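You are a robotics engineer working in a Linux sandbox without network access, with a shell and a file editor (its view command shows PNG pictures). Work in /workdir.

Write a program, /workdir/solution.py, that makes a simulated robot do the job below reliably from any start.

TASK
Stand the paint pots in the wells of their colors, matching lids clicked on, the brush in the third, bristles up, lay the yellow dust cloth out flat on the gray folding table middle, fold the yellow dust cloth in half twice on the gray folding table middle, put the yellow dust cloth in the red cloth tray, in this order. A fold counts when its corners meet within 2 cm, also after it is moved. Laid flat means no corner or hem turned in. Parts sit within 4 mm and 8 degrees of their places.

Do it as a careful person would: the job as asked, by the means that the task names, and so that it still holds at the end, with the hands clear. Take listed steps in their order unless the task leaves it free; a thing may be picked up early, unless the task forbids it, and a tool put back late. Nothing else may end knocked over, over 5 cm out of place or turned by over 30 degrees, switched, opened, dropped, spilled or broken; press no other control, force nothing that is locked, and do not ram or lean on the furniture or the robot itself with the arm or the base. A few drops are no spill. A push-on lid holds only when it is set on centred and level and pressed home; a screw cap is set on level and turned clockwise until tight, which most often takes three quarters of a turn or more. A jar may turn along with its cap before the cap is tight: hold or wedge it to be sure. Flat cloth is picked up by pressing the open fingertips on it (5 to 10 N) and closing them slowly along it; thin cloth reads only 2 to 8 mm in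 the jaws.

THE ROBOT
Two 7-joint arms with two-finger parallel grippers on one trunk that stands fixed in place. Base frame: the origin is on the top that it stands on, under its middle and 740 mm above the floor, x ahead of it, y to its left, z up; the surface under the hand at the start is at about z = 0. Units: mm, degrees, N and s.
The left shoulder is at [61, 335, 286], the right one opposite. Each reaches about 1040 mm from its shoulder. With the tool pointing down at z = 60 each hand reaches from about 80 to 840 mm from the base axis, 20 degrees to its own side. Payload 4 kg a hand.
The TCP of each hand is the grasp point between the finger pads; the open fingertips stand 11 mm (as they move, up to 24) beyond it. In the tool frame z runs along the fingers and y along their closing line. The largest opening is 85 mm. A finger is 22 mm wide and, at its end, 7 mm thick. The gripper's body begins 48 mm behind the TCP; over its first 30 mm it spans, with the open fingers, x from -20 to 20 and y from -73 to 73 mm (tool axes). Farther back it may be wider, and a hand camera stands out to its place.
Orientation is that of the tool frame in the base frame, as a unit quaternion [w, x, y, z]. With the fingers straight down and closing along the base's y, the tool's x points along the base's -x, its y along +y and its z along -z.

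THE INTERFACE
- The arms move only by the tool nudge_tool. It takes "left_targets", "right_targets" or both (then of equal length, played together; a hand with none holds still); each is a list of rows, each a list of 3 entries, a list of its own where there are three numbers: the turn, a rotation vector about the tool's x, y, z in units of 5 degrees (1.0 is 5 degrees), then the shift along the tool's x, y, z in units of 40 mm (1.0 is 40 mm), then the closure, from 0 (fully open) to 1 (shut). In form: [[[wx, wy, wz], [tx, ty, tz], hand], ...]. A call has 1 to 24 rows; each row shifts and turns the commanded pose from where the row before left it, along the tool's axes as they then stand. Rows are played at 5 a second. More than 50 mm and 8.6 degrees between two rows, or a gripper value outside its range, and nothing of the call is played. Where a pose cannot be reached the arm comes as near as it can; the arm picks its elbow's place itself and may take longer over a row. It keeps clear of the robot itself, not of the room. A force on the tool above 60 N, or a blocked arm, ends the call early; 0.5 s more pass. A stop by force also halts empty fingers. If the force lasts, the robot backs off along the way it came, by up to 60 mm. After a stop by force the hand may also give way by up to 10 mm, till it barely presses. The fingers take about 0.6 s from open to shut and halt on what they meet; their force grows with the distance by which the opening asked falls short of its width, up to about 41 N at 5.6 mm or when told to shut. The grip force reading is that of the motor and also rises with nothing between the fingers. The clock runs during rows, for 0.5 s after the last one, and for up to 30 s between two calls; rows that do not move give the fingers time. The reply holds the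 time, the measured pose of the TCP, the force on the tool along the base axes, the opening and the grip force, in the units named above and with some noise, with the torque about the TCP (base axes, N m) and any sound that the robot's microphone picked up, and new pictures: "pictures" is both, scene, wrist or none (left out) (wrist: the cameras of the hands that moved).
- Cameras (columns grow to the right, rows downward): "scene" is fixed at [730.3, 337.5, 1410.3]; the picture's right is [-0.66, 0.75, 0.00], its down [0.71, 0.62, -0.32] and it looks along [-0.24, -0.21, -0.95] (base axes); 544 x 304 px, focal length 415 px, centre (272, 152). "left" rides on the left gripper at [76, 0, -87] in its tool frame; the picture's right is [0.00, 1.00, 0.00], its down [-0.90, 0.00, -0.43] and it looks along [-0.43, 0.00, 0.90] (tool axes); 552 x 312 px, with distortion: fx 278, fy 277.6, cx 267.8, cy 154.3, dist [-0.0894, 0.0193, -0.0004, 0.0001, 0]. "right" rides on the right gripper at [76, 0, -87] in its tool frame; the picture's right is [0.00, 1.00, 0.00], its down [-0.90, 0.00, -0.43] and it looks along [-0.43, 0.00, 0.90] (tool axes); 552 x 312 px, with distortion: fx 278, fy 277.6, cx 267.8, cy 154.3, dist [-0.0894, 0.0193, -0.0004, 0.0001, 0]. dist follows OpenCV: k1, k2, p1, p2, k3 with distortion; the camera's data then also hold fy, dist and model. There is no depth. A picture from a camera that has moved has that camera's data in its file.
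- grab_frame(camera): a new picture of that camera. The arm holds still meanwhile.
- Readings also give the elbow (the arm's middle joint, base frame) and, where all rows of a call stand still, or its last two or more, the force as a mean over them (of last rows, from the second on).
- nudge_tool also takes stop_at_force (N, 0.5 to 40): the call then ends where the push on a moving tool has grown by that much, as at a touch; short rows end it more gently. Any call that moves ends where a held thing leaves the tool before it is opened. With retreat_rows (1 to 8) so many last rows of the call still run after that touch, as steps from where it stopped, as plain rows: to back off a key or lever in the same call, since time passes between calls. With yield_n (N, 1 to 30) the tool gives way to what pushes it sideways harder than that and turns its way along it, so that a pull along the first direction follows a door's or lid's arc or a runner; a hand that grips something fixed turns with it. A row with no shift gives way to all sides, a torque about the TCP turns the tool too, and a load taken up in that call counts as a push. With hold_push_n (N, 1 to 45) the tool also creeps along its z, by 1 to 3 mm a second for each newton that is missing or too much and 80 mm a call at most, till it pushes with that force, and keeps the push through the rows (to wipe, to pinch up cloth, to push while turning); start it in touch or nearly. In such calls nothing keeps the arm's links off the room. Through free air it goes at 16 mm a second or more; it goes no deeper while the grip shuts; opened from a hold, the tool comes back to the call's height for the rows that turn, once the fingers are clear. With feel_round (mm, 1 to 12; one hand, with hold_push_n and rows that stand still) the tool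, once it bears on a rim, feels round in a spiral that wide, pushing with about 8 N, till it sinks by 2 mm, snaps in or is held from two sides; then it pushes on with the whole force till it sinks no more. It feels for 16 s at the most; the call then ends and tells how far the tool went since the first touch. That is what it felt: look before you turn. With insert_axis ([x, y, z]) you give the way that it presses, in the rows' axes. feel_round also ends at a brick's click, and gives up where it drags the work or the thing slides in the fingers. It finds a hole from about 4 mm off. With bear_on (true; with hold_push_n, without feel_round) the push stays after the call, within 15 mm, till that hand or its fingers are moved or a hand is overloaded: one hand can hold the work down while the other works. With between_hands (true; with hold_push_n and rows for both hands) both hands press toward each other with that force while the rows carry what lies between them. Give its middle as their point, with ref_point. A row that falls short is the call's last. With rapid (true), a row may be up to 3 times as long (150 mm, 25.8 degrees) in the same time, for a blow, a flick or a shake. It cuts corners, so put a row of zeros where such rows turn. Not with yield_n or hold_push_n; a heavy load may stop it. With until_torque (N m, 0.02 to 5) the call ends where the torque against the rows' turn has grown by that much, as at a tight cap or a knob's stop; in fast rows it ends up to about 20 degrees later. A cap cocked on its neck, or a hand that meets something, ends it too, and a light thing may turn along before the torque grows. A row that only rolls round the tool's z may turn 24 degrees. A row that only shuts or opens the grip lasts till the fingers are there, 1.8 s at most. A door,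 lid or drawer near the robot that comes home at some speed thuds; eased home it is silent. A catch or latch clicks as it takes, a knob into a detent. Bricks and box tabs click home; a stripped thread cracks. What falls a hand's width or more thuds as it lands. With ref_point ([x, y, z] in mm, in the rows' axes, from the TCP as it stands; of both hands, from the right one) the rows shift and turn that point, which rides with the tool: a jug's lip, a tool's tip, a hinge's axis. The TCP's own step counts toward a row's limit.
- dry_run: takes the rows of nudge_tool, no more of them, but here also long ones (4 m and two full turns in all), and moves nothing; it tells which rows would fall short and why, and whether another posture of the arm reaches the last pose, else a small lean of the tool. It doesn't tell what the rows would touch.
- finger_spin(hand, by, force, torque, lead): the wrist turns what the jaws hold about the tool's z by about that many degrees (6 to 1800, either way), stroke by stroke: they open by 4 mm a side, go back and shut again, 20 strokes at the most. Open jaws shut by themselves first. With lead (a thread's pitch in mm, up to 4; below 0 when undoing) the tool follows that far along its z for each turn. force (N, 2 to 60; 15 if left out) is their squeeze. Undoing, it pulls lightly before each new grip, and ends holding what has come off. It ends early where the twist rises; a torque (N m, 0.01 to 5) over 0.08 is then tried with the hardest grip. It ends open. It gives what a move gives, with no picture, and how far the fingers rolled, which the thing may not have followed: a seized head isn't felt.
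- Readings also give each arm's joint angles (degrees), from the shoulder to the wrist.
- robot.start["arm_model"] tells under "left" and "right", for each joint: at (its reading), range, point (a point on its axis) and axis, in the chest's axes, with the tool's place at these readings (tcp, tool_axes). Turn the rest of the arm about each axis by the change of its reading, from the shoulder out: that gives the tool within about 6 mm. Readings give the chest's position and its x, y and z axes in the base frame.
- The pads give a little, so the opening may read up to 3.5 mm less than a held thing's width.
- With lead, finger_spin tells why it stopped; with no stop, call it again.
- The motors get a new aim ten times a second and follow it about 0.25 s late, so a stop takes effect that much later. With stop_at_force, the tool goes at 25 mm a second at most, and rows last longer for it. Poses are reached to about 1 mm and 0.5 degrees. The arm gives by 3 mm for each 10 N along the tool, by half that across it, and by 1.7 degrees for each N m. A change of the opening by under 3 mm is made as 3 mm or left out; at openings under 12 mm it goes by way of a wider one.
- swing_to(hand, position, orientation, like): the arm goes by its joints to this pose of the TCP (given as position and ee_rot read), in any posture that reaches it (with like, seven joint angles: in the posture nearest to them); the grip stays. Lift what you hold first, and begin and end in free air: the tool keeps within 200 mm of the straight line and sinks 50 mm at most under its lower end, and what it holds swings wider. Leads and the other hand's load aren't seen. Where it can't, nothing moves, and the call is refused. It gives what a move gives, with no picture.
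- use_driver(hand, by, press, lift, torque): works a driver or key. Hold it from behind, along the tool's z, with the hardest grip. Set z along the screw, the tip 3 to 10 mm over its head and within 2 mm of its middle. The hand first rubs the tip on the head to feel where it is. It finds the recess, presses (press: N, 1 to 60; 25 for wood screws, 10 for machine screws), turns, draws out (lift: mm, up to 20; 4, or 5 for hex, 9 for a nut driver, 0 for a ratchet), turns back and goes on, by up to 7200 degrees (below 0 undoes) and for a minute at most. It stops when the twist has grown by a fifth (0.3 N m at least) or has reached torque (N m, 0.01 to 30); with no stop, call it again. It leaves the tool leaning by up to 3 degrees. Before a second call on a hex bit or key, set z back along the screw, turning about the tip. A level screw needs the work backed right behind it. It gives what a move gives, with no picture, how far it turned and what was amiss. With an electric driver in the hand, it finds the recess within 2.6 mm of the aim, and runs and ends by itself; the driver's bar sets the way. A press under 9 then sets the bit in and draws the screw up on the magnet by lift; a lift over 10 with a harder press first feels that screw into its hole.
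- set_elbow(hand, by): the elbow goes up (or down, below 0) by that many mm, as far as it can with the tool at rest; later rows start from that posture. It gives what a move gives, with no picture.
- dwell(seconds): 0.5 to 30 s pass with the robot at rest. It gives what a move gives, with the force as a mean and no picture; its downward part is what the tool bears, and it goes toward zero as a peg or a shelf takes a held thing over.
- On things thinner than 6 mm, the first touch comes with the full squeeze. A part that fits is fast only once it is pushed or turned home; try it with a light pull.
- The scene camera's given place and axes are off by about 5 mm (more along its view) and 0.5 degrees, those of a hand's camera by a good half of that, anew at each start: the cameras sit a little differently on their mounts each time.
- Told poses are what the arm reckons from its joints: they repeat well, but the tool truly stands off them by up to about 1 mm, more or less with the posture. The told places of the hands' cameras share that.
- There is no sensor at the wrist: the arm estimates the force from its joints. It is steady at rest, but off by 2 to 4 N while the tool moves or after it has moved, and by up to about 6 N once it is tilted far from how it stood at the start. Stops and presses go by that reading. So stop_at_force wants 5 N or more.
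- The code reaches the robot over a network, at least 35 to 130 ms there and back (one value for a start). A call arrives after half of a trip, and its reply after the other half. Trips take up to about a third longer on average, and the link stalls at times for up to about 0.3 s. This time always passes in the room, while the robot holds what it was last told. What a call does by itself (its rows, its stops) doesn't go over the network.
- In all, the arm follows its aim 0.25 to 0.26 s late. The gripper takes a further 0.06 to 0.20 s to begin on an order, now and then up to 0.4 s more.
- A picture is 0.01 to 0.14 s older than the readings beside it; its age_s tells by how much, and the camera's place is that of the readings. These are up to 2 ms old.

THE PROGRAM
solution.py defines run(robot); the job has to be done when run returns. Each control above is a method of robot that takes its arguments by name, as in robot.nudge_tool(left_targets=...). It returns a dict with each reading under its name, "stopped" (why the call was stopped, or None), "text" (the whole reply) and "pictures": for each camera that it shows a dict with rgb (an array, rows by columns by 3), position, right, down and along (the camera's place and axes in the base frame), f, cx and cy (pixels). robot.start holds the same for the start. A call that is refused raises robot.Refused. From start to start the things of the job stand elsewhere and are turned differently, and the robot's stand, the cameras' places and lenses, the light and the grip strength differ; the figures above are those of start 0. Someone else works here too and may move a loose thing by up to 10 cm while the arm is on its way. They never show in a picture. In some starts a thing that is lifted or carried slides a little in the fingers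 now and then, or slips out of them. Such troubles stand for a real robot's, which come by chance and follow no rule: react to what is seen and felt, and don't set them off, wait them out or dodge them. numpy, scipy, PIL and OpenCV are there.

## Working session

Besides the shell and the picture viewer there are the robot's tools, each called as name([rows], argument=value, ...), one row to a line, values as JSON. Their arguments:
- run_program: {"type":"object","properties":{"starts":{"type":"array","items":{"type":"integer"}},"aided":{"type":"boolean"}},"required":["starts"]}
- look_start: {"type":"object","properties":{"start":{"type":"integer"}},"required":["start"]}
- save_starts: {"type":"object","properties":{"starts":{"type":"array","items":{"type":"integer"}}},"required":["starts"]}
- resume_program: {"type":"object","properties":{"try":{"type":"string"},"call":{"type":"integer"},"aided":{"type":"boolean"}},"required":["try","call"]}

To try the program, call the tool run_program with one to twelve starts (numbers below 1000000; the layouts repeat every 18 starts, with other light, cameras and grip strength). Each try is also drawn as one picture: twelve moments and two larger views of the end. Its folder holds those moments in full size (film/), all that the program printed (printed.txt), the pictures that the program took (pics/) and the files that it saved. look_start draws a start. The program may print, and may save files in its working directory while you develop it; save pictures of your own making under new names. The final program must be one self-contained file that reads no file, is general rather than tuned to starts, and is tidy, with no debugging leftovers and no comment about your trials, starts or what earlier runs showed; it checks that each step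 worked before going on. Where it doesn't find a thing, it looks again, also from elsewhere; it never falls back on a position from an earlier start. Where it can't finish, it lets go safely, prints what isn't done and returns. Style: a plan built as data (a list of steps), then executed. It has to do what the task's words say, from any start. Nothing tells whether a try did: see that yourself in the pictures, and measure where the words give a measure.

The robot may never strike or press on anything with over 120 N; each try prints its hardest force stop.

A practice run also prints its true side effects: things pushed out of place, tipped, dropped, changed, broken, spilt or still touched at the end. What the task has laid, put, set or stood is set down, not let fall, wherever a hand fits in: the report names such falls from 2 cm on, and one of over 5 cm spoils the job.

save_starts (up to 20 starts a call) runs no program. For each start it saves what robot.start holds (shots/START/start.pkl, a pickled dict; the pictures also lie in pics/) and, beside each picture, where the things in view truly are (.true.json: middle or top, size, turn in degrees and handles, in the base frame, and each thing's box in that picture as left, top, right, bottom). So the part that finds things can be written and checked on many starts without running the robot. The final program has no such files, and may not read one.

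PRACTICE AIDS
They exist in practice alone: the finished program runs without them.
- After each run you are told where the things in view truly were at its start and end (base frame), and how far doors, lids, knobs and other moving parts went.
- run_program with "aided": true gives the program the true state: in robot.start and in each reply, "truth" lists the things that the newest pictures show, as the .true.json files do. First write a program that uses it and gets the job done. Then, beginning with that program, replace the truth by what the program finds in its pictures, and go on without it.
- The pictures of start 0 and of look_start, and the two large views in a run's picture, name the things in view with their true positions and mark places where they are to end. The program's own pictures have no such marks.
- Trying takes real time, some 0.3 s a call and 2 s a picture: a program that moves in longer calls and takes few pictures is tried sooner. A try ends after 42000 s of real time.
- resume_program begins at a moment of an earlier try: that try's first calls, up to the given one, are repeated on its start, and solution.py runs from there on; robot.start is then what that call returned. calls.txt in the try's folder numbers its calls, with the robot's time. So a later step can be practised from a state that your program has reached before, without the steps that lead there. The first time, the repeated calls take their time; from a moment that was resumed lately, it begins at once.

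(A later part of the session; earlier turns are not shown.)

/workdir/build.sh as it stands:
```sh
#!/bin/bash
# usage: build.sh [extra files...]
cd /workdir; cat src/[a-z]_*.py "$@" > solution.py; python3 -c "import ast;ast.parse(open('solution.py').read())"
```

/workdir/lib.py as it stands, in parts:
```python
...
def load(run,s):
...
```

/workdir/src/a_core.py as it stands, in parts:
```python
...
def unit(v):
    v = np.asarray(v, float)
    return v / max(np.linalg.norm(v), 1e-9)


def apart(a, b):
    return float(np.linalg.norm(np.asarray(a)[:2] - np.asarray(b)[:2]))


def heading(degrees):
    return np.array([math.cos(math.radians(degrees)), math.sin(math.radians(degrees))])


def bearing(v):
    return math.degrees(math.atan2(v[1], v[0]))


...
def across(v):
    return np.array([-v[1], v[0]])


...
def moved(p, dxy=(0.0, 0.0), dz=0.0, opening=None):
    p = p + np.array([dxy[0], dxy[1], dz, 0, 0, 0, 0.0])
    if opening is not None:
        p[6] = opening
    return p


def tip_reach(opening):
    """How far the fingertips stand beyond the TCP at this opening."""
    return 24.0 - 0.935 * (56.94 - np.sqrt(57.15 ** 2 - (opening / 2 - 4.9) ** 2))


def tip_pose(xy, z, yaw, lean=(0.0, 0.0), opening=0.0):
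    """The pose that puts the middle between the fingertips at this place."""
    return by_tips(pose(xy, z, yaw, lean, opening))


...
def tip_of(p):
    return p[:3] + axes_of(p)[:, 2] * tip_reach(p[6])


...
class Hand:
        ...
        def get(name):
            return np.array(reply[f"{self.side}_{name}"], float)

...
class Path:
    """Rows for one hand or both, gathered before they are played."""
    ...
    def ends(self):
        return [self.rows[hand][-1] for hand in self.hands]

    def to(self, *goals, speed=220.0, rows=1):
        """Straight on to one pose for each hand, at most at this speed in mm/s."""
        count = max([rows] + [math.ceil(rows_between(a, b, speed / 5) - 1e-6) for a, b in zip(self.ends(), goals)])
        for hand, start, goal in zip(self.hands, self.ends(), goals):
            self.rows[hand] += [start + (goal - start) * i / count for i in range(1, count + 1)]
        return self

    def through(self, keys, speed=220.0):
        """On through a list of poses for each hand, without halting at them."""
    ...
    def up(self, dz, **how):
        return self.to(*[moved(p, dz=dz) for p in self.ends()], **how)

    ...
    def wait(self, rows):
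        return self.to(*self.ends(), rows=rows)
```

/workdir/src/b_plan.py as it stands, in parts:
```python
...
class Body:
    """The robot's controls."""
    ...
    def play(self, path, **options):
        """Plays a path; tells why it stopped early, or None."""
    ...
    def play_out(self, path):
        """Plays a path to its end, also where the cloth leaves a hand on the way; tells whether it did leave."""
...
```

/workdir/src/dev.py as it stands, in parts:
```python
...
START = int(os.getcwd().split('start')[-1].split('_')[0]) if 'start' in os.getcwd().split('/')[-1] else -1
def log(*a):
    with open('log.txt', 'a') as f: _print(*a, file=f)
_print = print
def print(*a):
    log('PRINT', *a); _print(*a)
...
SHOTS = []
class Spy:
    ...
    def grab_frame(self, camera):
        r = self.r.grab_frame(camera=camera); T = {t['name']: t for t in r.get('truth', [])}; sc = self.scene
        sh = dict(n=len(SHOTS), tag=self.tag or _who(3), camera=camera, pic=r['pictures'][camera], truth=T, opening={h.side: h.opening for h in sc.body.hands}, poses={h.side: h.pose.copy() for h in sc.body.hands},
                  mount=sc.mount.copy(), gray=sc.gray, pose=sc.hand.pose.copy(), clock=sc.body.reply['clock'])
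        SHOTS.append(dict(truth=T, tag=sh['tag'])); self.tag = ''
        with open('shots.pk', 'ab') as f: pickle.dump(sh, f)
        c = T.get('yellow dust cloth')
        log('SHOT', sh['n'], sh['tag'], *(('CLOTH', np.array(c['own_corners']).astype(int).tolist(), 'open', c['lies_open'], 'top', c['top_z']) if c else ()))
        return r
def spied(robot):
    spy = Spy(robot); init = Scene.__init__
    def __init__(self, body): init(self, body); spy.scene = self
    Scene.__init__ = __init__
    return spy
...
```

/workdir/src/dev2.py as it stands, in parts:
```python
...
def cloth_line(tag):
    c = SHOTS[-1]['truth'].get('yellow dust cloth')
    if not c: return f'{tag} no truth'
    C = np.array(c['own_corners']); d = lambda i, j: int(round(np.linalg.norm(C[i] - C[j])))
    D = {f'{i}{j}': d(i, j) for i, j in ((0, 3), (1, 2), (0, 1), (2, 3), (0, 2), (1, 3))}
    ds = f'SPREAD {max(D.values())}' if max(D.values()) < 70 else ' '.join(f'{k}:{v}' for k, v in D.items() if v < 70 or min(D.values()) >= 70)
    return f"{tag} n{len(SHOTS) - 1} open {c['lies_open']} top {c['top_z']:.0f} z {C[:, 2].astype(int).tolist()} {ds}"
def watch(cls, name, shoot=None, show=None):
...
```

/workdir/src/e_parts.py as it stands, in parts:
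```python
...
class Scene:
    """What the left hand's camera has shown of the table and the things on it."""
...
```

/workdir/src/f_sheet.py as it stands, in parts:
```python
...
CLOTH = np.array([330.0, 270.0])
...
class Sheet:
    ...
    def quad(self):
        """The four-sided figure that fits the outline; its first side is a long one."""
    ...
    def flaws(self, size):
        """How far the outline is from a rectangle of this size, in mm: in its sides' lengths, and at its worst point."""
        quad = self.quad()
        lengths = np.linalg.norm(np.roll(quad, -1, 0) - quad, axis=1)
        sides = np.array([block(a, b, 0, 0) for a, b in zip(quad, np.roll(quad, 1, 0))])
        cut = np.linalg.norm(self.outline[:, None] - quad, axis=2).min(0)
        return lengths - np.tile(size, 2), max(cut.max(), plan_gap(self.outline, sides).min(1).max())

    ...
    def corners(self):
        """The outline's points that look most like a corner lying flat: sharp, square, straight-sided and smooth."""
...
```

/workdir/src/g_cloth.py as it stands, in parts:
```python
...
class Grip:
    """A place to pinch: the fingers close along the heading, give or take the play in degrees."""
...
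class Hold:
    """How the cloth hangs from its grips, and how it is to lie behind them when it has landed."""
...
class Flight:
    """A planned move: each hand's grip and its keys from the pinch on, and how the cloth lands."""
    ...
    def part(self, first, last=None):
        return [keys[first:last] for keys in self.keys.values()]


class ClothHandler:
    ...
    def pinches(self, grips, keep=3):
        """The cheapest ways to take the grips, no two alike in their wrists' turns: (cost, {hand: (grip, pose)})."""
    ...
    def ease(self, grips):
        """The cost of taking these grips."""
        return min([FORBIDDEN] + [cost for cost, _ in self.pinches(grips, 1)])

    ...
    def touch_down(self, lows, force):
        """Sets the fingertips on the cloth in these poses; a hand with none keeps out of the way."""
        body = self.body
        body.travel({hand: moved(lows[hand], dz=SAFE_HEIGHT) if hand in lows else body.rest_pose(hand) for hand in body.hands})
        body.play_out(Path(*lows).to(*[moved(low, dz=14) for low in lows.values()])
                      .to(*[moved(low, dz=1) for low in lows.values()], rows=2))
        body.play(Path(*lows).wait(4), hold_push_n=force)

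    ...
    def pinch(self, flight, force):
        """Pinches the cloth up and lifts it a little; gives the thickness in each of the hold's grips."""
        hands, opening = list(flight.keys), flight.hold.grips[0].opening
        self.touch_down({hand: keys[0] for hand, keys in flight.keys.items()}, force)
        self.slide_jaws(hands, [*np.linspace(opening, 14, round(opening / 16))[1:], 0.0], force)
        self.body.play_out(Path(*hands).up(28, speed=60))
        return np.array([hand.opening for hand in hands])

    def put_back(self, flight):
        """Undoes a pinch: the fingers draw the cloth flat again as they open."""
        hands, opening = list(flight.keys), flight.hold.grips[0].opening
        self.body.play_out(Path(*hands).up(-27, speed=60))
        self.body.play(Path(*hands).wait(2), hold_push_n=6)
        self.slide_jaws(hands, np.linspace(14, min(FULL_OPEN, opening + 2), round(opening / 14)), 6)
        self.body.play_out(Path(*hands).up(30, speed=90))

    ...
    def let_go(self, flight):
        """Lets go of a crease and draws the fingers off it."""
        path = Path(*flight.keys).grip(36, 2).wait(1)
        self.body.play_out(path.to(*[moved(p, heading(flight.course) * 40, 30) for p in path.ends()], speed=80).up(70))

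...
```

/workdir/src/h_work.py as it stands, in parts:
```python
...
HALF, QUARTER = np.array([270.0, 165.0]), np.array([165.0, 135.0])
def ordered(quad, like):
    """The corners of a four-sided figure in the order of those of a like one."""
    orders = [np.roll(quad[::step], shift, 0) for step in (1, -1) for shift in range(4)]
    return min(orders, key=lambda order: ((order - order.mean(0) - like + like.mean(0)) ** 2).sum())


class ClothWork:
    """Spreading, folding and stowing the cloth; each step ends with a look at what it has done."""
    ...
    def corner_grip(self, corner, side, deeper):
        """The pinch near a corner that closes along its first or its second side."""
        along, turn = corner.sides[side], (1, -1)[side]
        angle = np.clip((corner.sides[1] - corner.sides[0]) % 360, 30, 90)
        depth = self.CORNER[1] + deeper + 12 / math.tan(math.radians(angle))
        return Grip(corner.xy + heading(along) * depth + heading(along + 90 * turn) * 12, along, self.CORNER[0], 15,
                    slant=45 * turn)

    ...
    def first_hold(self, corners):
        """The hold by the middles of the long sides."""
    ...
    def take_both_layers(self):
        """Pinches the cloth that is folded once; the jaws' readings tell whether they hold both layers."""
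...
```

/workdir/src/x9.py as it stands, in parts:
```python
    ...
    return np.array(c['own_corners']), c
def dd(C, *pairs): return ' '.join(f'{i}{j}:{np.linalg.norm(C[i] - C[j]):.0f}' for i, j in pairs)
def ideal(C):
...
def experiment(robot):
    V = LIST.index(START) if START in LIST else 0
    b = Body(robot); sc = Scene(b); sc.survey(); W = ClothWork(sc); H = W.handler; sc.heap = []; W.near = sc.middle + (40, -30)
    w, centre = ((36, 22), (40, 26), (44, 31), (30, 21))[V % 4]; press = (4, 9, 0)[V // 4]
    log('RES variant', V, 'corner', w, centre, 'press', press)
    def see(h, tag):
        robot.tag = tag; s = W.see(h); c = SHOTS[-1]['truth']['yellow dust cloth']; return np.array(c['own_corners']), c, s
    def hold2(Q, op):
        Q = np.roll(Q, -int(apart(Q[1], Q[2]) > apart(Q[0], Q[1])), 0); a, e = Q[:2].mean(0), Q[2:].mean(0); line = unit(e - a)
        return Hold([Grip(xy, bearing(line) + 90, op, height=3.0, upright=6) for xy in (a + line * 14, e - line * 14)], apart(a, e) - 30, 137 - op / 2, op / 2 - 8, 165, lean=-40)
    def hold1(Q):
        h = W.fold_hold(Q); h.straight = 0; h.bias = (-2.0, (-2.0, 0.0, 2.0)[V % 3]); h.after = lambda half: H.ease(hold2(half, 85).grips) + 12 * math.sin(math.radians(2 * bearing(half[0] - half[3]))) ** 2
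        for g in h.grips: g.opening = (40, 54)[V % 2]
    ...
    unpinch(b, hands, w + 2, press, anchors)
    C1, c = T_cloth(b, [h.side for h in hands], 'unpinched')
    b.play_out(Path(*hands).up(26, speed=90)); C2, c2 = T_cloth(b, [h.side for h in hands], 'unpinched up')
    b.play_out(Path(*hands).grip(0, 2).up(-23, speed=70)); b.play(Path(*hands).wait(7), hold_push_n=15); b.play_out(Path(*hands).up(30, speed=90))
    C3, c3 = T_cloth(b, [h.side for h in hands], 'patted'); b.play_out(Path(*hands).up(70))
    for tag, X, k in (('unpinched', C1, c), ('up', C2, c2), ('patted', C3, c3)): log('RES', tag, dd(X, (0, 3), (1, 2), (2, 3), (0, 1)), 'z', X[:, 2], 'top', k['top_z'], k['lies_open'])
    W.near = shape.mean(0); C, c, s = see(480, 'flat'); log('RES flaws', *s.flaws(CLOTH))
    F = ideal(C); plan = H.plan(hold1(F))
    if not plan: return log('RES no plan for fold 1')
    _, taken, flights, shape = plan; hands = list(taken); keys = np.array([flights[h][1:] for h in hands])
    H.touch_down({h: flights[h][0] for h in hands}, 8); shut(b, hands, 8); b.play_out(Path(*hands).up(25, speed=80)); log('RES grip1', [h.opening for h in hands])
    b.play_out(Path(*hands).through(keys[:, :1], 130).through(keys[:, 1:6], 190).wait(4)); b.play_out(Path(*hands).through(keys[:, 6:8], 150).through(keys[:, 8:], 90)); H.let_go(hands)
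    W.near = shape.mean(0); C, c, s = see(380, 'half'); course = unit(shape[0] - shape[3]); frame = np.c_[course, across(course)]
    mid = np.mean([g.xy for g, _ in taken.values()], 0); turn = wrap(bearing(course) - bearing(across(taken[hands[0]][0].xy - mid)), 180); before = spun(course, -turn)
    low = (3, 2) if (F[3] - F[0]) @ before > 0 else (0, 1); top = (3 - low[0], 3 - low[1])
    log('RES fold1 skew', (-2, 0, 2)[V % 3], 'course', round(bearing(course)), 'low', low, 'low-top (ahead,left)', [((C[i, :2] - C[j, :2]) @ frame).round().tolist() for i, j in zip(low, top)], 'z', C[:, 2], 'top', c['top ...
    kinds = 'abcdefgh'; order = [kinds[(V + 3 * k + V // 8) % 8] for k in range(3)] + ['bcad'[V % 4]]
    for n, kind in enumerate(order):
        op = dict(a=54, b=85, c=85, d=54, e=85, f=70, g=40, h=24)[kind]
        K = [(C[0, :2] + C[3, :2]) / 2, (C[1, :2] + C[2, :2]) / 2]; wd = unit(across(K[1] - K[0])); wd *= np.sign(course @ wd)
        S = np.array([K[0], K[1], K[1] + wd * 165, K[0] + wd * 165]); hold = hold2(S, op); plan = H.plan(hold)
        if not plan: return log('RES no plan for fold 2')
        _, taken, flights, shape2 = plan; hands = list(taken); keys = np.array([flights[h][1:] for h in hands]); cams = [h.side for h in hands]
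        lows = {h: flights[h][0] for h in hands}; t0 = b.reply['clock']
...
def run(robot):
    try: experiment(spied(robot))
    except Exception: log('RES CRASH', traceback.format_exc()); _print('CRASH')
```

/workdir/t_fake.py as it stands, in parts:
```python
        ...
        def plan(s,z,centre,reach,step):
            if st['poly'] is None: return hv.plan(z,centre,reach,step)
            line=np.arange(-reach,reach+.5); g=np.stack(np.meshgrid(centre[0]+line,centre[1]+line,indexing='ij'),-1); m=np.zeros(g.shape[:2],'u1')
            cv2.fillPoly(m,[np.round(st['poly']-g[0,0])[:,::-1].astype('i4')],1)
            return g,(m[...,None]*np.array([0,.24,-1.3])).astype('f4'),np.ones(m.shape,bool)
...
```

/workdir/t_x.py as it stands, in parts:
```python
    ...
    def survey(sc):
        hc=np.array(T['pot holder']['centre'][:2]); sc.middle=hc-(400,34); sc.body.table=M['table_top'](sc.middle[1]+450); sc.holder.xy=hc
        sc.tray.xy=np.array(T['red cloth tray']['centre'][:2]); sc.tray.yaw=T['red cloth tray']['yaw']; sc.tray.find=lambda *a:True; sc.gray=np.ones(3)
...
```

```bash
cd /workdir; cat > src/x10.py <<'E'
LIST = [12, 28, 2, 6, 14, 15, 48, 46, 20, 24, 32, 33]
def T_cloth(b, cams, tag):
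    c = None
    for cam in cams:
        b.robot.tag = tag; r = b.robot.grab_frame(camera=cam); c = SHOTS[-1]['truth'].get('yellow dust cloth') or c
    if not c:
        b.robot.tag = tag; b.robot.grab_frame(camera='scene'); c = SHOTS[-1]['truth'].get('yellow dust cloth')
    return np.array(c['own_corners']), c
def dd(C, *pairs): return ' '.join(f'{i}{j}:{np.linalg.norm(C[i] - C[j]):.0f}' for i, j in pairs)
def state(C, c): return f"n{len(SHOTS) - 1} open {c['lies_open']} top {c['top_z']:.0f} z {C[:, 2].astype(int).tolist()} {dd(C, (0, 3), (1, 2), (0, 1), (2, 3))}"
class Lay(Hold):
    flap = 10.0
    @property
    def glide(self):
        drop, z = self.drop, self.flap + 28
        return np.c_[[(0, drop + 18), (70, drop - 22), (drop / 2 + 58, drop / 2), (drop + 10, z + 16), (drop + 32, z)], [self.span] * 5]
def land_flap(b, H, hands, course, flap, kind, w=40):
    u = heading(course); ends = [h.aim for h in hands]
    back = dict(v=4.0, b=0.8 * flap + 13, l=0.8 * flap + 13)[kind]; lean = 24.0 * (kind == 'l')
    def at(ahead, z, opening, ln=0.0):
        out = []
        for e in ends:
            side = e[4:6] - u * (e[4:6] @ u)
            out.append(tip_pose(tip_of(e)[:2] + u * ahead, z + np.linalg.norm(side) * 0.17 + abs(ln) * 0.1, e[3], side + u * ln, opening))
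        return out
    z1 = tip_of(ends[0])[2]
    path = Path(*hands).to(*at(0, z1, 0, lean))
    b.play_out(path.to(*at(-back, 7, 0, lean), speed=60).to(*at(-back, 5, 0)).wait(1))
    T_cloth(b, [h.side for h in hands], 'landed')
    b.play(Path(*hands).wait(3), hold_push_n=7)
    path = Path(*hands); n = 5; stroke = back + 0.4 * z1 + w / 2
    for o in np.linspace(12, w + 4, n):
        path.to(*[moved(p, u * stroke / n, 0.6 * (tip_reach(o) - tip_reach(p[6])), o) for p in path.ends()])
    b.play(path.wait(2), hold_push_n=7)
    b.play_out(Path(*hands).up(30, speed=90).up(70))
def experiment(robot):
    V = LIST.index(START) if START in LIST else 0
    b = Body(robot); sc = Scene(b); sc.survey(); W = ClothWork(sc); H = W.handler; sc.heap = []; W.near = sc.middle + (40, -30)
    depth = (30, 44)[V // 6]; kind = 'vbl'[V % 3]; iron = V % 2
    log('RES variant', V, 'depth', depth, kind, 'iron', iron)
    def see(h, tag):
        robot.tag = tag; s = W.see(h); c = SHOTS[-1]['truth']['yellow dust cloth']; return np.array(c['own_corners']), c, s
    def lay(grips, depth, body, kind):
        hold = Lay(grips, 243, 330 - depth - 20, depth + 10, 270, body, nearest=230, after=lambda flight: H.ease(W.first_hold(flight.shape).grips)); hold.flap = depth - 20
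        flight = H.plan(hold)
        if not flight: return log('RES no plan')
        held = H.pinch(flight, 9); log('RES pinch', held, 'course', flight.course)
        if held.min() < 1.5: return H.put_back(flight)
        H.glide(flight); land_flap(b, H, list(flight.keys), flight.course, hold.flap, kind); W.near = flight.shape.mean(0)
    def flat(C, c): return c['lies_open'] >= 0.96 and min(apart(C[0], C[3]), apart(C[1], C[2])) > 319 and min(apart(C[0], C[1]), apart(C[2], C[3])) > 259
    C, c, s = see(430, 'heap')
    a, e = (min(s.corners(), key=lambda k: apart(k.xy, C[i])) for i in (2, 3))
    if (e.index - a.index) % len(s.outline) > len(s.outline) / 2: a, e = e, a
    W.CORNER = (40, depth, 9)
    lay([W.corner_grip(a, 1, 0), W.corner_grip(e, 0, 0)], depth, bearing(e.xy - a.xy) + 90, kind)
    for attempt in range(4):
        C, c, s = see(470, 'laid'); log('RES laid', round(b.reply['clock']), state(C, c), 'flaws', *s.flaws(CLOTH))
        if flat(C, c) and (attempt or V % 4 != 3): break
        if attempt == 3: return
        Q = ordered(s.quad(), C[:, :2]); depth = (62, 50)[V // 3 % 2]; kind = 'vbl'[(V + attempt + 1) % 3]
        if attempt == 0 and c['lies_open'] > 0.8:
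            u = unit(Q[2] + Q[3] - Q[0] - Q[1]); v = unit(Q[2] - Q[3])
            grips = [Grip(Q[0] + unit(Q[3] - Q[0]) * (330 - depth) + v * 12, bearing(-u), 40), Grip(Q[1] + unit(Q[2] - Q[1]) * (330 - depth) - v * 12, bearing(-u), 40)]
            found = H.pinches(grips, 1)
            if found:
                taken = found[0][1]; fl = Flight(0, Hold(grips, 0, 0, 0, 0), {}, {h: np.array([low]) for h, (g, low) in taken.items()}, 0, None); hands = list(taken)
                held = H.pinch(fl, 9); log('RES repair', depth, kind, held)
                b.play_out(Path(*hands).to(*[moved(h.aim, u * 10, depth - 20 + 28 - tip_of(h.aim)[2]) for h in hands], speed=80).wait(2))
                C1, c1 = T_cloth(b, [h.side for h in hands], 'repair up'); log('RES repair up', state(C1, c1))
                land_flap(b, H, hands, bearing(u), depth - 20, kind); continue
        i, j, k, l = (0, 1, 2, 3) if attempt != 2 else (3, 2, 1, 0)
        v = unit(Q[j] - Q[i]); ui, uj = unit(Q[l] - Q[i]), unit(Q[k] - Q[j]); log('RES relay', i, j, depth, kind)
        lay([Grip(Q[i] + ui * depth + v * 12, bearing(ui), 40, 10), Grip(Q[j] + uj * depth - v * 12, bearing(uj), 40, 10)], depth, bearing(ui + uj), kind)
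    flight = H.plan(W.first_hold(s.quad()))
    if not flight: return log('RES no plan for fold 1')
    log('RES grip1', H.pinch(flight, 8)); H.glide(flight); H.let_go(flight); W.near = flight.shape.mean(0)
    C, c, s = see(360, 'half'); half = ordered(s.quad(), flight.shape[[3, 0, 1, 2]]); u = heading(flight.course); frame = np.c_[u, across(u)]
    pairs = [sorted(p, key=lambda i: C[i, 2]) for p in ((0, 3), (1, 2))]
    log('RES fold1', state(C, c), 'course', flight.course, 'low-top (ahead,left)', [(p, ((C[p[0], :2] - C[p[1], :2]) @ frame).round().tolist()) for p in pairs])
    top = [p[1] for p in pairs]
    if iron:
        line = unit(half[2] - half[1]); out = unit(half[1] + half[2] - half[0] - half[3]); first = [half[1] + line * 14 - out * 7, half[1] + line * 146 - out * 7]
        found = H.pinches([Grip(xy + line * 55, bearing(out), 0.0, upright=8) for xy in first], 1)
        if found:
            taken = found[0][1]; hands = list(taken); lows = {h: moved(low, -line * 55) for h, (g, low) in taken.items()}
            H.touch_down(lows, 14); base = [h.aim.copy() for h in hands]; path = Path(*hands)
            for k in range(1, 6):
                path.up(16).to(*[moved(p, line * 22 * k, 16) for p in base]).to(*[moved(p, line * 22 * k) for p in base]).wait(3)
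            b.play_out(path.up(30).up(70))
            C, c, s = see(360, 'ironed'); half = ordered(s.quad(), half); log('RES ironed', state(C, c), 'flaws', *s.flaws(HALF))
    W.corners = half; W.SECOND = (((64, 76, 85), (54, 76, 85), (85, 64, 54))[V // 2 % 3], 10)
    flight = W.take_both_layers(); hands = list(flight.keys); cams = [h.side for h in hands]; u = heading(flight.course); frame = np.c_[u, across(u)]
    log('RES grip2', flight.hold.grips[0].opening, [h.opening for h in hands], 'course', flight.course, 'top layer', top)
    b.play_out(Path(*hands).through(flight.part(1, 2), 130).through(flight.part(2, 7), 190).wait(4))
    order = []
    def tell(tag, cams):
        C, c = T_cloth(b, cams, tag); tip = tip_of(hands[0].pose); R = np.c_[(C[:, :2] - tip[:2]) @ frame, C[:, 2]]
        if not order:
            ahead = max(pairs, key=lambda p: R[p, 0].mean()); behind = min(pairs, key=lambda p: R[p, 0].mean()); order.extend([ahead[1], ahead[0], behind[0], behind[1]])
        R = R[order].round().astype(int)
        log('RES', tag, f'n{len(SHOTS) - 1}', 'tipz', round(tip[2]), 'OB IB IT OT ahead', R[:, 0], 'left', R[:, 1], 'z', R[:, 2], 'SPREAD', round(max(np.linalg.norm(p - q) for p in C for q in C)), 'top', c['top_z'], [h.opening for h in hands])
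    tell('hang', cams); D = flight.hold.drop; K = {h: flight.keys[h] for h in hands}
    def key(ahead, z, share):
        return [tip_pose(tip_of(K[h][6])[:2] + u * ahead, z, K[h][6, 3], K[h][6, 4:6] * (1 - share) + K[h][-1, 4:6] * share) for h in hands]
    P = dict(now=[(0, D + 18, 0), (70, D - 22, 0), (D / 2 + 58, D / 2, .4), (D + 14, 32, .9), (D + 36, 18, 1)],
             early=[(0, D + 18, 1), (70, D - 22, 1), (D / 2 + 58, D / 2, 1), (D + 14, 32, 1), (D + 36, 18, 1)],
             comb=[(-20, D + 10, 0), (60, D - 8, .2), (105, D - 32, .5), (D + 20, 40, .9), (D + 46, 18, 1)],
             fast=[(0, D + 8, .5), (40, D - 14, .5), (76, D - 42, .7), (D + 10, 32, .9), (D + 36, 18, 1)],
             arc=[(0, D + 18, 0), (35, D - 12, 0), (D * .7, D * .6, .4), (D - 4, 32, .9), (D + 4, 18, 1)])
    names = ['now'] + [['early', 'comb', 'fast', 'arc'][(V + k) % 4] for k in range(3)]
    for n, name in enumerate(names):
        keys = np.array([key(*row) for row in P[name]]).transpose(1, 0, 2)
        b.play_out(Path(*hands).through(keys[:, :1], 120).wait(3))
        if name == 'now':
            b.play_out(Path(*hands).through(keys[:, 1:2], 150)); tell('touch', cams); b.play_out(Path(*hands).through(keys[:, 2:], 90))
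        elif name == 'fast': b.play_out(Path(*hands).through(keys[:, 1:4], 235).through(keys[:, 4:], 120))
        else: b.play_out(Path(*hands).through(keys[:, 1:3], 150).through(keys[:, 3:], 90))
        tell('land ' + name, cams[:1])
        if n < len(names) - 1:
            b.play_out(Path(*hands).through(np.array([key(D * .6, D * .7, .5), key(0, D + 35, 0)]).transpose(1, 0, 2), 150).wait(3)); tell('rehang', cams[:1])
    H.let_go(flight); tell('released', cams[:1]); W.near = flight.shape.mean(0); C, c, s = see(260, 'quarter'); log('RES quarter', state(C, c), *s.flaws(QUARTER))
def run(robot):
    try: experiment(spied(robot))
    except Exception: log('RES CRASH', traceback.format_exc()); _print('CRASH')
E
./build.sh src/dev.py src/x10.py; cat fake.py | head -90; cat /tmp/t_dev.py; python3 - <<'E'
import json,glob
for s in (2,6,10,12,14,15):
    T=json.load(open(glob.glob(f'/workdir/shots/{s}/pics/*scene.true.json')[0]))
    T=T if isinstance(T,list) else T.get('things',T)
    for t in T:
        if 'cloth' in t['name'] and 'own_corners' in t: print(s,t['own_corners'],t['lies_open'],t['top_z'])
E
```

```text
"""A kinematic stand-in for the robot, to check plans offline."""
import pickle,numpy as np
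from scipy.spatial.transform import Rotation
class Fake:
    class Refused(Exception): pass
    def __init__(s,n,M,truth=None):
        import glob,json
        s.start=pickle.load(open(f'/workdir/shots/{n%18}/start.pkl','rb')); s.M=M
        T={}
        for f in glob.glob(f'/workdir/shots/{n%18}/**/*.true.json',recursive=True):
            d=json.load(open(f)); d=d if isinstance(d,list) else d.get('things',d)
            for t in d: T[t['name']]=t
        s.T=T; s.start['truth']=list(T.values()); s.r=dict(s.start); s.r['text']=''; s.r['stopped']=None; s.r['clock']=0.
        s.h={k:M['Hand'](k,s.start) for k in('left','right')}
        s.st={k:[h.pose[:3].copy(),M['axes_of'](h.pose),h.joints.copy(),85.] for k,h in s.h.items()}
    def out(s):
        for k,(p,R,q,w) in s.st.items():
            t,A,_,_=s.h[k].model.forward(q[None]); x,y,z,ww=Rotation.from_matrix(A[0]).as_quat()
            s.r.update({k+'_position':t[0],k+'_ee_rot':[ww,x,y,z],k+'_joint angles':np.degrees(q),k+'_gripper_width':max(w,3.)})
        return dict(s.r)
    def nudge_tool(s,left_targets=None,right_targets=None,**o):
        for k,rows in(('left',left_targets),('right',right_targets)):
            if rows is None: continue
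            assert 1<=len(rows)<=24
            p,R,q,w=s.st[k]
            for a,t,c in rows:
                assert np.linalg.norm(a)*5<=8.6 and np.linalg.norm(t)*40<=50,(a,t)
                p=p+R@np.array(t)*40; R=R@Rotation.from_rotvec(np.array(a)*5,degrees=True).as_matrix(); w=85*(1-c)
                q=s.h[k].model.follow(q[None],s.M['pose_of'](p,R,0,w)[None],12)[0][0]
            s.st[k]=[p,R,q,w]
        s.r['clock']+=len(left_targets or right_targets)*.2+.6
        return s.out()
    def _up(s,k):
        p,R,q,w=s.st[k]; s.h[k].read(s.out()); s.st[k][2]=s.h[k].model.upright(s.h[k].pose[None])[0]
    def set_elbow(s,hand,by): s._up(hand); s.r['clock']+=2; return s.out()
    def swing_to(s,hand,position,orientation,like):
        w,x,y,z=orientation; s.st[hand][:3]=np.array(position),Rotation.from_quat([x,y,z,w]).as_matrix(),np.radians(like); s.r['clock']+=6; return s.out()
    def grab_frame(s,camera): return dict(pictures=s.start['pictures'],truth=list(s.T.values()),text='')
import sys,os
sys.path.insert(0,'/workdir')
src=open('/workdir/t_fake.py').read().replace("src=open('solution.py').read()","src=open('solution.py').read()").replace("b=Body(r);","os.chdir('/tmp/fk'); b=Body(M['spied'](r));").replace("sc.shoot=V","sc.shoot=lambda:(b.robot.grab_frame('left'),V())[1]")
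os.makedirs('/tmp/fk',exist_ok=True)
exec(src)
2 [[250.0, 155.0, 1.0], [116.0, 188.0, 1.0], [115.0, 32.0, 1.0], [340.0, 14.0, 15.0]] 0.36 57.0
6 [[252.0, 144.0, 1.0], [121.0, 141.0, 23.0], [195.0, -2.0, 9.0], [375.0, 55.0, 3.0]] 0.28 68.0
10 [[262.0, 132.0, 1.0], [138.0, 107.0, 14.0], [199.0, -33.0, 1.0], [410.0, 22.0, 1.0]] 0.32 70.0
12 [[327.0, 94.0, 1.0], [197.0, 115.0, 1.0], [180.0, -45.0, 2.0], [403.0, -5.0, 1.0]] 0.34 61.0
14 [[286.0, 146.0, 1.0], [184.0, 219.0, 14.0], [129.0, 52.0, 12.0], [291.0, -36.0, 1.0]] 0.29 71.0
15 [[189.0, 202.0, 1.0], [76.0, 198.0, 15.0], [125.0, 39.0, 14.0], [312.0, 70.0, 1.0]] 0.29 73.0
```

```bash
cd /workdir; cat t_fake.py; cat lib.py; sed -n 1,183p src/c_sight.py
```

```text
import sys,os,time,pickle
os.environ['OMP_NUM_THREADS']='1'
import lib,numpy as np,cv2
from fake import Fake
src=open('solution.py').read()
HV={}
for n,d,c in pickle.load(open('data.pk','rb')):
    s=int(n.split('/')[1].split(':')[0])
    if s%18 not in HV and abs(np.array(lib.layout(s)['yellow dust cloth']['own_corners'])-np.array(c['own_corners'])).max()<12:
        v=lib.View.__new__(lib.View); v.__dict__=d; HV[s%18]=v
for n in map(int,sys.argv[1:]):
    M={}; exec(src,M); globals().update({k:v for k,v in M.items() if k in 'Body Scene ClothWork ClothHandler rectangle spun Trouble table_top Sheet Corner bearing unit tip_of Stretch'.split()})
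    r=Fake(n,M); b=Body(r); sc=Scene(b); T=r.T; hc=np.array(T['pot holder']['centre'][:2]); sc.middle=hc-(400,34); b.table=table_top(sc.middle[1]+450)
    sc.holder.xy=hc; sc.tray.xy=np.array(T['red cloth tray']['centre'][:2]); sc.tray.yaw=T['red cloth tray']['yaw']; sc.tray.find=lambda *a:True
    for p in sc.parts.values(): p.xy=sc.holder.well(p.colour); p.foot=47 if 'lid' in p.name else 5
    st=dict(poly=None); hv=HV.get(n%18); C=np.array(T['yellow dust cloth']['own_corners'])[:,:2]
    if hv is None: st['poly']=C
    class V:
        def plan(s,z,centre,reach,step):
            if st['poly'] is None: return hv.plan(z,centre,reach,step)
            line=np.arange(-reach,reach+.5); g=np.stack(np.meshgrid(centre[0]+line,centre[1]+line,indexing='ij'),-1); m=np.zeros(g.shape[:2],'u1')
            cv2.fillPoly(m,[np.round(st['poly']-g[0,0])[:,::-1].astype('i4')],1)
            return g,(m[...,None]*np.array([0,.24,-1.3])).astype('f4'),np.ones(m.shape,bool)
    sc.shoot=V
    W=ClothWork(sc); H=W.handler; glide,drag,pinch,plan,tf=H.glide,H.drag,H.pinch,H.plan,W.tray_flight; out=[]
    def _plan(hold,held=False):
        t=time.time(); p=plan(hold,held); k='str' if isinstance(hold,Stretch) else 'fold' if hold.body is None else f'{len(hold.grips)}c'
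        at=''.join(f'{np.argmin(d)}@{d.min():.0f} ' for g in hold.grips for d in [np.linalg.norm(C-g.xy,axis=1)]) if st['poly'] is None and not held else ''
        out.append(f"{k}{'H' if held else ''}:{at}"+(f"{p.cost:.0f} at {p.shape.mean(0).round().astype(int)} c{p.course:.0f} out{H.outside(p.shape):.2f}" if p else 'none')+f' {time.time()-t:.0f}s'); return p
    def _glide(p):
        glide(p); Q=p.shape; h=p.hold
        if h.body is None: st['poly']=rectangle(Q.mean(0),p.course,h.length+4,h.width)
        elif len(h.grips)==2: w=270 if h.width<300 else 330; st['poly']=rectangle(Q.mean(0),p.course,600-w,w)
        else: st['poly']=np.array([(Q[0]+Q[1])/2,Q[0]*.4+Q[3]*.6,(Q[2]+Q[3])/2,Q[1]*.6+Q[2]*.4])
    def _pinch(fl,force):
        pinch(fl,force); return np.array([4.,4.])
    def _drag(c,g): drag(c,g); st['poly']=g; out.append('drag')
    def _tf():
        k,o=tf(); st['poly']=rectangle(sc.tray.xy,sc.tray.yaw,163,135); out.append(f'tray:{b.rate({b.left:k[None]})[0]:.0f}'); return k,o
    H.plan,H.glide,H.pinch,H.drag,W.tray_flight=_plan,_glide,_pinch,_drag,_tf
    nt=r.nudge_tool
    def _nt(left_targets=None,right_targets=None,**o):
        if o.get('stop_at_force')==6 and left_targets and right_targets:
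            for a,c in zip(left_targets,right_targets):
                rep=nt([a],[c]); r.r['clock']-=.6
                tips=[tip_of(M['pose_of'](r.st[k][0],r.st[k][1],0,0)) for k in('left','right')]
                if np.linalg.norm(tips[0]-tips[1])>246: rep['stopped']='force'; break
            return rep
        return nt(left_targets,right_targets,**o)
    r.nudge_tool=_nt
    sw=r.swing_to
    def _sw(**k): out.append('SWING'); return sw(**k)
    r.swing_to=_sw; pat=H.pat
    def _pat(*a):
        t=r.r['clock']; pat(*a)
        if t==r.r['clock']: out.append('NOPAT')
    H.pat=_pat
    try:
        for f in (W.lay_flat,W.fold_once,W.fold_again,W.stow): f()
    except M['Trouble'] as t: out.append(f'TROUBLE {t}')
    print(n,'' if hv else '(true)',sc.middle.astype(int),round(r.r['clock']),'s |',' | '.join(out),flush=True)
import glob,pickle,numpy as np,cv2
from mont import mont
exec(''.join(open(f).read() for f in sorted(glob.glob('/workdir/src/[a-z]_*.py'))))
np.set_printoptions(precision=2,suppress=True,linewidth=200)
STARTS=(12,28,48,46,84,64,120,138,156,174,192,210)
def shots(run,s): return pickle.load(open(f'/workdir/runs/{run}_start{s}/shots.pkl','rb'))
def gray_of(S):
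    sh=S[0]; v=View(sh['pic'],85,np.zeros(6),np.ones(3)); g,_,ok=v.plan(0,(500,340),140,5); return np.median(sample(v.rgb,v.pixels(np.dstack([g,0*g[...,0]])))[ok],0)
def view_of(sh,gray,mount=np.zeros(6)): return View(sh['pic'],sh['opening'][sh['camera']],mount,gray)
def canvas(v,k=2,gain=110): return cv2.resize(np.clip(v.light[...,::-1]*gain,0,255).astype('u1'),None,fx=k,fy=k,interpolation=cv2.INTER_CUBIC)
def dots(im,px,col=(255,0,0),k=2,r=1):
    for p in np.reshape(px,(-1,2)): cv2.circle(im,tuple(np.round(((p+.5)*k-.5)*16).astype(int).tolist()),r*16,col,-1,cv2.LINE_AA,4)
def all_parts(): return [Pot('green paint pot','green'),Pot('cream paint pot','cream'),Lid('green pot lid','green'),Lid('cream pot lid','cream'),Brush('stubby touch-up brush','handle')]
def layout(n):
    import json; T={}
    for f in glob.glob(f'/workdir/shots/{n%18}/**/*.true.json',recursive=True):
        d=json.load(open(f)); d=d if isinstance(d,list) else d.get('things',d)
        for t in d: T[t['name']]=t
    return T
def sheet_img(sh,label='',half=230,res=1.15,C=None,extra=None):
    c=sh.centre; g=np.arange(-half,half,res); X,Y=np.meshgrid(c[0]-g,c[1]-g,indexing='ij'); v=sh.view
    im=np.clip(sample(v.light,v.pixels(np.dstack([X,Y,0*X+2])))[...,::-1]*140,0,255).astype('u1').copy()
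    to=lambda p:(int(round((c[1]-p[1]+half)/res)),int(round((c[0]-p[0]+half)/res)))
    for p in sh.outline[::5]: cv2.circle(im,to(p),0,(0,0,255),-1)
    for k,p in enumerate(C if C is not None else []): cv2.circle(im,to(p),2,(255,0,0),-1); cv2.putText(im,str(k),to(np.array(p[:2])+(-12,0)),0,.4,(255,255,255))
    cv2.putText(im,label,(3,12),0,.45,(255,255,0),1)
    return im,to
def load(run,s):
    out=[]
    with open(f'/workdir/runs/{run}_start{s}/shots.pk','rb') as f:
        while True:
            try: out.append(pickle.load(f))
            except EOFError: break
    for sh in out:
        if sh['gray'] is None and len(out)>1: sh['gray']=out[1]['gray']
    return out
def seen(sh): return View(sh['pic'],sh['opening'][sh['camera']],sh['mount'],sh['gray'])
def starts_of(run): return sorted(int(d.split('start')[1]) for d in glob.glob(f'/workdir/runs/{run}_start*') if d.split('start')[1].isdigit())


# ---------------------------------------------------------------- pictures
# A colour is three logarithms, taken against the table's own gray: brightness, red over green, blue over green.

PALETTE = {name: (np.array(mean), np.array(spread)) for name, (mean, spread) in {
    "table": ((-0.05, 0.0, 0.0), (0.4, 0.04, 0.04)),
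    "white": ((0.2, 0.02, -0.02), (0.4, 0.06, 0.06)),
    "green": ((-0.35, -0.26, -0.22), (0.5, 0.09, 0.1)),
    "cream": ((0.25, 0.08, -0.15), (0.4, 0.05, 0.06)),
    "wood": ((-0.68, 0.31, -0.21), (0.35, 0.1, 0.09)),
    "handle": ((-0.15, 0.26, -0.48), (0.4, 0.09, 0.15)),
    "bristles": ((-0.85, 0.18, -0.18), (0.4, 0.07, 0.08)),
    "red": ((-0.6, 0.98, -0.25), (0.6, 0.28, 0.2)),
    "yellow": ((-0.4, 0.24, -1.3), (1.0, 0.12, 0.38))}.items()}


def likeness(colours, name):
    mean, spread = PALETTE[name]
    return np.exp(-0.25 * ((((colours - mean) / spread) ** 2).sum(-1)) ** 1.5 / 2)


def sample(image, pixels):
    """The picture's values at these columns and rows."""
    count = pixels.size // 2
    table = np.resize(np.float32(pixels), (count // 256 + 1, 256, 2))
    values = cv2.remap(image, table, None, cv2.INTER_LINEAR, borderMode=cv2.BORDER_CONSTANT)
    return values.reshape((-1,) + image.shape[2:])[:count].reshape(pixels.shape[:-1] + image.shape[2:])


class View:
    """A picture of a hand's camera. The mount is how the camera is truly turned (degrees) and shifted."""

    def __init__(self, picture, opening, mount, gray):
        self.told_place = np.array(picture["position"], float)
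        self.told_axes = Rotation.from_matrix(np.array([picture[axis] for axis in ("right", "down", "along")]).T).as_matrix()
        self.focal = np.array([picture["f"], picture.get("fy", picture["f"])])
        self.centre = np.array([picture["cx"], picture["cy"]])
        self.dist = np.array(picture.get("dist", np.zeros(5)), float)
        self.rgb = cv2.GaussianBlur(picture["rgb"].astype(np.float32), (0, 0), 0.7)
        self.mount(mount)
        self.balance(gray)
        self.clear = self.past_fingers(opening)

    def mount(self, mount):
        self.axes = self.told_axes @ Rotation.from_rotvec(mount[:3], degrees=True).as_matrix()
        self.place = self.told_place + self.told_axes @ mount[3:]

    def balance(self, gray):
        self.light = self.rgb / np.float32(gray)
        logs = np.log(self.light + 0.02)
        self.colours = np.dstack([logs[..., 1], logs[..., 0] - logs[..., 1], logs[..., 2] - logs[..., 1]])

    def past_fingers(self, opening):
        """1 where neither the picture's border nor the camera's own hand is in the way."""
        clear = np.zeros(self.rgb.shape[:2], np.uint8)
        clear[2:-2, 2:-2] = 1
        tip, half = tip_reach(opening), opening / 2
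        c, s = heading(CAMERA_TILT)
        boxes = (((14, half - 2.5, half + 11, tip + 3), (14, half - 2.5, half + 11, tip - 40)),
                 ((15, half + 4, half + 17, tip - 9), (17, half + 2, half + 22, tip - 42)),
                 ((19, half + 1, half + 23, tip - 42), (23, 0, half / 2 + 50, -70)))
        for side, box in itertools.product((-1, 1), boxes):
            points = np.array([(sign * x, side * y, z) for x, *ys, z in box for y in ys for sign in (-1, 1)])
            local = (points - CAMERA_PLACE) @ np.array([[0, 1, 0], [-c, 0, -s], [-s, 0, c]]).T
            cv2.fillConvexPoly(clear, cv2.convexHull(self.lens(local, 3.0).round().astype(np.int32)), 0)
        return clear.astype(np.float32)

    def lens(self, local, widest=1.7):
        k1, k2, p1, p2, k3 = self.dist
        flat = local[..., :2] / np.maximum(local[..., 2:], 1.0)
        x, y = flat[..., 0], flat[..., 1]
        r2 = np.minimum(x * x + y * y, widest)
        gain = 1 + r2 * (k1 + r2 * (k2 + r2 * k3))
        bent = np.stack([x * gain + 2 * p1 * x * y + p2 * (r2 + 2 * x * x),
                         y * gain + 2 * p2 * x * y + p1 * (r2 + 2 * y * y)], -1)
        return np.clip(bent * self.focal + self.centre, -3000, 3000)

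    def pixels(self, points):
        return self.lens((points - self.place) @ self.axes)

    def at(self, points):
        """The colours at these places, and whether they are in sight."""
        pixels = self.pixels(points)
        return sample(self.colours, pixels), sample(self.clear, pixels) > 0.99

    def plan(self, z, centre, reach, step):
        """The picture laid onto a level plane: the grid's places, their colours, and whether they are in sight."""
        line = np.arange(-reach, reach + step / 2, step)
        grid = np.stack(np.meshgrid(centre[0] + line, centre[1] + line, [z], indexing="ij"), -1)[:, :, 0]
        return grid[..., :2], *self.at(grid)

    def edges(self, points, inward, names, reach):
        """Looks for edges across an outline. Gives each point's pixel, the way across, and the edge strengths along it.

        An edge counts as far as the colour that is named lies on its inward side."""
        pixels = self.pixels(points)
        normals = self.pixels(points + inward[:, 0]) - pixels
        tangents = self.pixels(points + inward[:, 1]) - pixels
        tangents /= np.maximum(np.linalg.norm(tangents, axis=1, keepdims=True), 1e-9)
        square = tangents[:, ::-1] * [-1, 1]
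        normals = square * np.sign((square * normals).sum(1, keepdims=True))
        line = pixels[:, None] + normals[:, None] * np.arange(-reach - 1, reach + 3.1, 0.5)[:, None]
        light = sum(sample(self.light, line + tangents[:, None] * aside) for aside in (-1.5, 0, 1.5)) / 3
        step = light[:, 4:-4] - light[:, :-8]
        shade = step.mean(-1, keepdims=True)
        strength = np.sqrt(shade[..., 0] ** 2 + 4 * ((step - shade) ** 2).sum(-1))
        inside, clear = sample(self.colours, line[:, 7:-1]), sample(self.clear, line)
        for name in set(names) - {None}:
            named = np.array([other == name for other in names])
            strength[named] *= ndimage.maximum_filter1d(likeness(inside[named], name), 7, axis=1) ** 0.5
            if name == "white":
                strength[named] *= shade[named, :, 0] > 0
        return pixels, normals, strength * (clear[:, :-8] * clear[:, 8:] > 0.99)


class Outline:
    """Points on a thing's edges, each with a step inward and a step along the edge, and the colour inside."""

    def __init__(self):
        self.points, self.steps, self.names = np.zeros((0, 3)), np.zeros((0, 2, 3)), []

    def add(self, points, inward, along, name):
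        points = np.reshape(points, (-1, 3))
        steps = np.stack([np.broadcast_to(step, points.shape) for step in (inward, along)], 1)
        self.points, self.steps = np.vstack([self.points, points]), np.vstack([self.steps, steps])
        self.names += [name] * len(points)
        return self

    def arc(self, centre, radius, name, side, degrees=(0, 360), count=40):
        """The named colour lies outside (side is 1), inside (-1), above (2) or below (-2)."""
        angles = np.radians(degrees[0] + (np.arange(count) + 0.5) / count * (degrees[1] - degrees[0]))
        out = np.c_[np.cos(angles), np.sin(angles), 0 * angles]
        return self.add(centre + out * radius, out * side if abs(side) == 1 else (0, 0, side / 2),
                        np.cross((0, 0, 1), out), name)

    def line(self, a, b, inward, name, count):
        return self.add(np.linspace(a, b, count + 2)[1:-1], inward, unit(np.subtract(b, a)), name)

    def placed(self, place):
        """The points and steps for a place: x, y, z, and a turn as a rotation vector in degrees."""
        turn = Rotation.from_rotvec(place[3:], degrees=True).as_matrix().T
        return self.points @ turn + place[:3], self.steps @ turn


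def find_edges(view, outline, place, reach):
    """The nearest good edge for each point of the outline: its pixel, the way across it, and its weight."""
    pixels, normals, strength = view.edges(*outline.placed(place), outline.names, reach)
    offsets = np.linspace(-reach, reach, strength.shape[1])
    best = np.argmax(np.minimum(strength, 0.3 + strength / 8) * np.exp(-(offsets / reach) ** 2), 1)
    rows, inner = np.arange(len(best)), np.clip(best, 2, len(offsets) - 3)
    inner = np.clip(inner + np.argmax([strength[rows, inner + k] for k in (-1, 0, 1)], 0) - 1, 1, len(offsets) - 2)
    before, peak, after = (strength[rows, inner + k] for k in (-1, 0, 1))
    shift = np.clip((after - before) / np.maximum(2 * (2 * peak - before - after), 1e-6), -1, 1)
    weight = np.clip((peak - 0.04) / 0.1, 0, 1) * (peak >= np.maximum(before, after))
    return pixels + normals * (offsets[inner] + shift / 2)[:, None], normals, weight


def fit_outline(view, outline, place, moves, reaches=(6, 3, 2)):
    """Moves an outline onto the picture's edges. Each row of moves is a likely change of its place.

    Gives the new place and the share of the points in sight that found an edge."""
    amounts = np.zeros(len(moves))
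    for reach in reaches:
        found, normals, weight = find_edges(view, outline, place + amounts @ moves, reach)

        def misses(trial):
            return ((view.pixels(outline.placed(place + trial @ moves)[0]) - found) * normals).sum(1)

        for _ in range(3):
            miss = misses(amounts)
            slopes = np.array([(misses(amounts + step) - miss) / 0.01 for step in np.eye(len(moves)) * 0.01])
            pull = slopes * weight / (1 + (miss / (reach / 4)) ** 2)
            amounts = amounts - np.linalg.solve(pull @ slopes.T + np.eye(len(moves)), pull @ miss + amounts)
    best = place + amounts @ moves
    seen = view.at(outline.placed(best)[0])[1]
    return best, float((weight * (abs(misses(amounts)) < 1.0)).sum() / max(seen.sum(), len(seen) / 3))


def search_outline(view, outline, places, reach=1.5):
    """These places, with those first at which the outline meets the most edges."""
    return sorted(places, key=lambda place: -np.minimum(
        view.edges(*outline.placed(place), outline.names, reach)[2].max(1), 0.25).sum())
```

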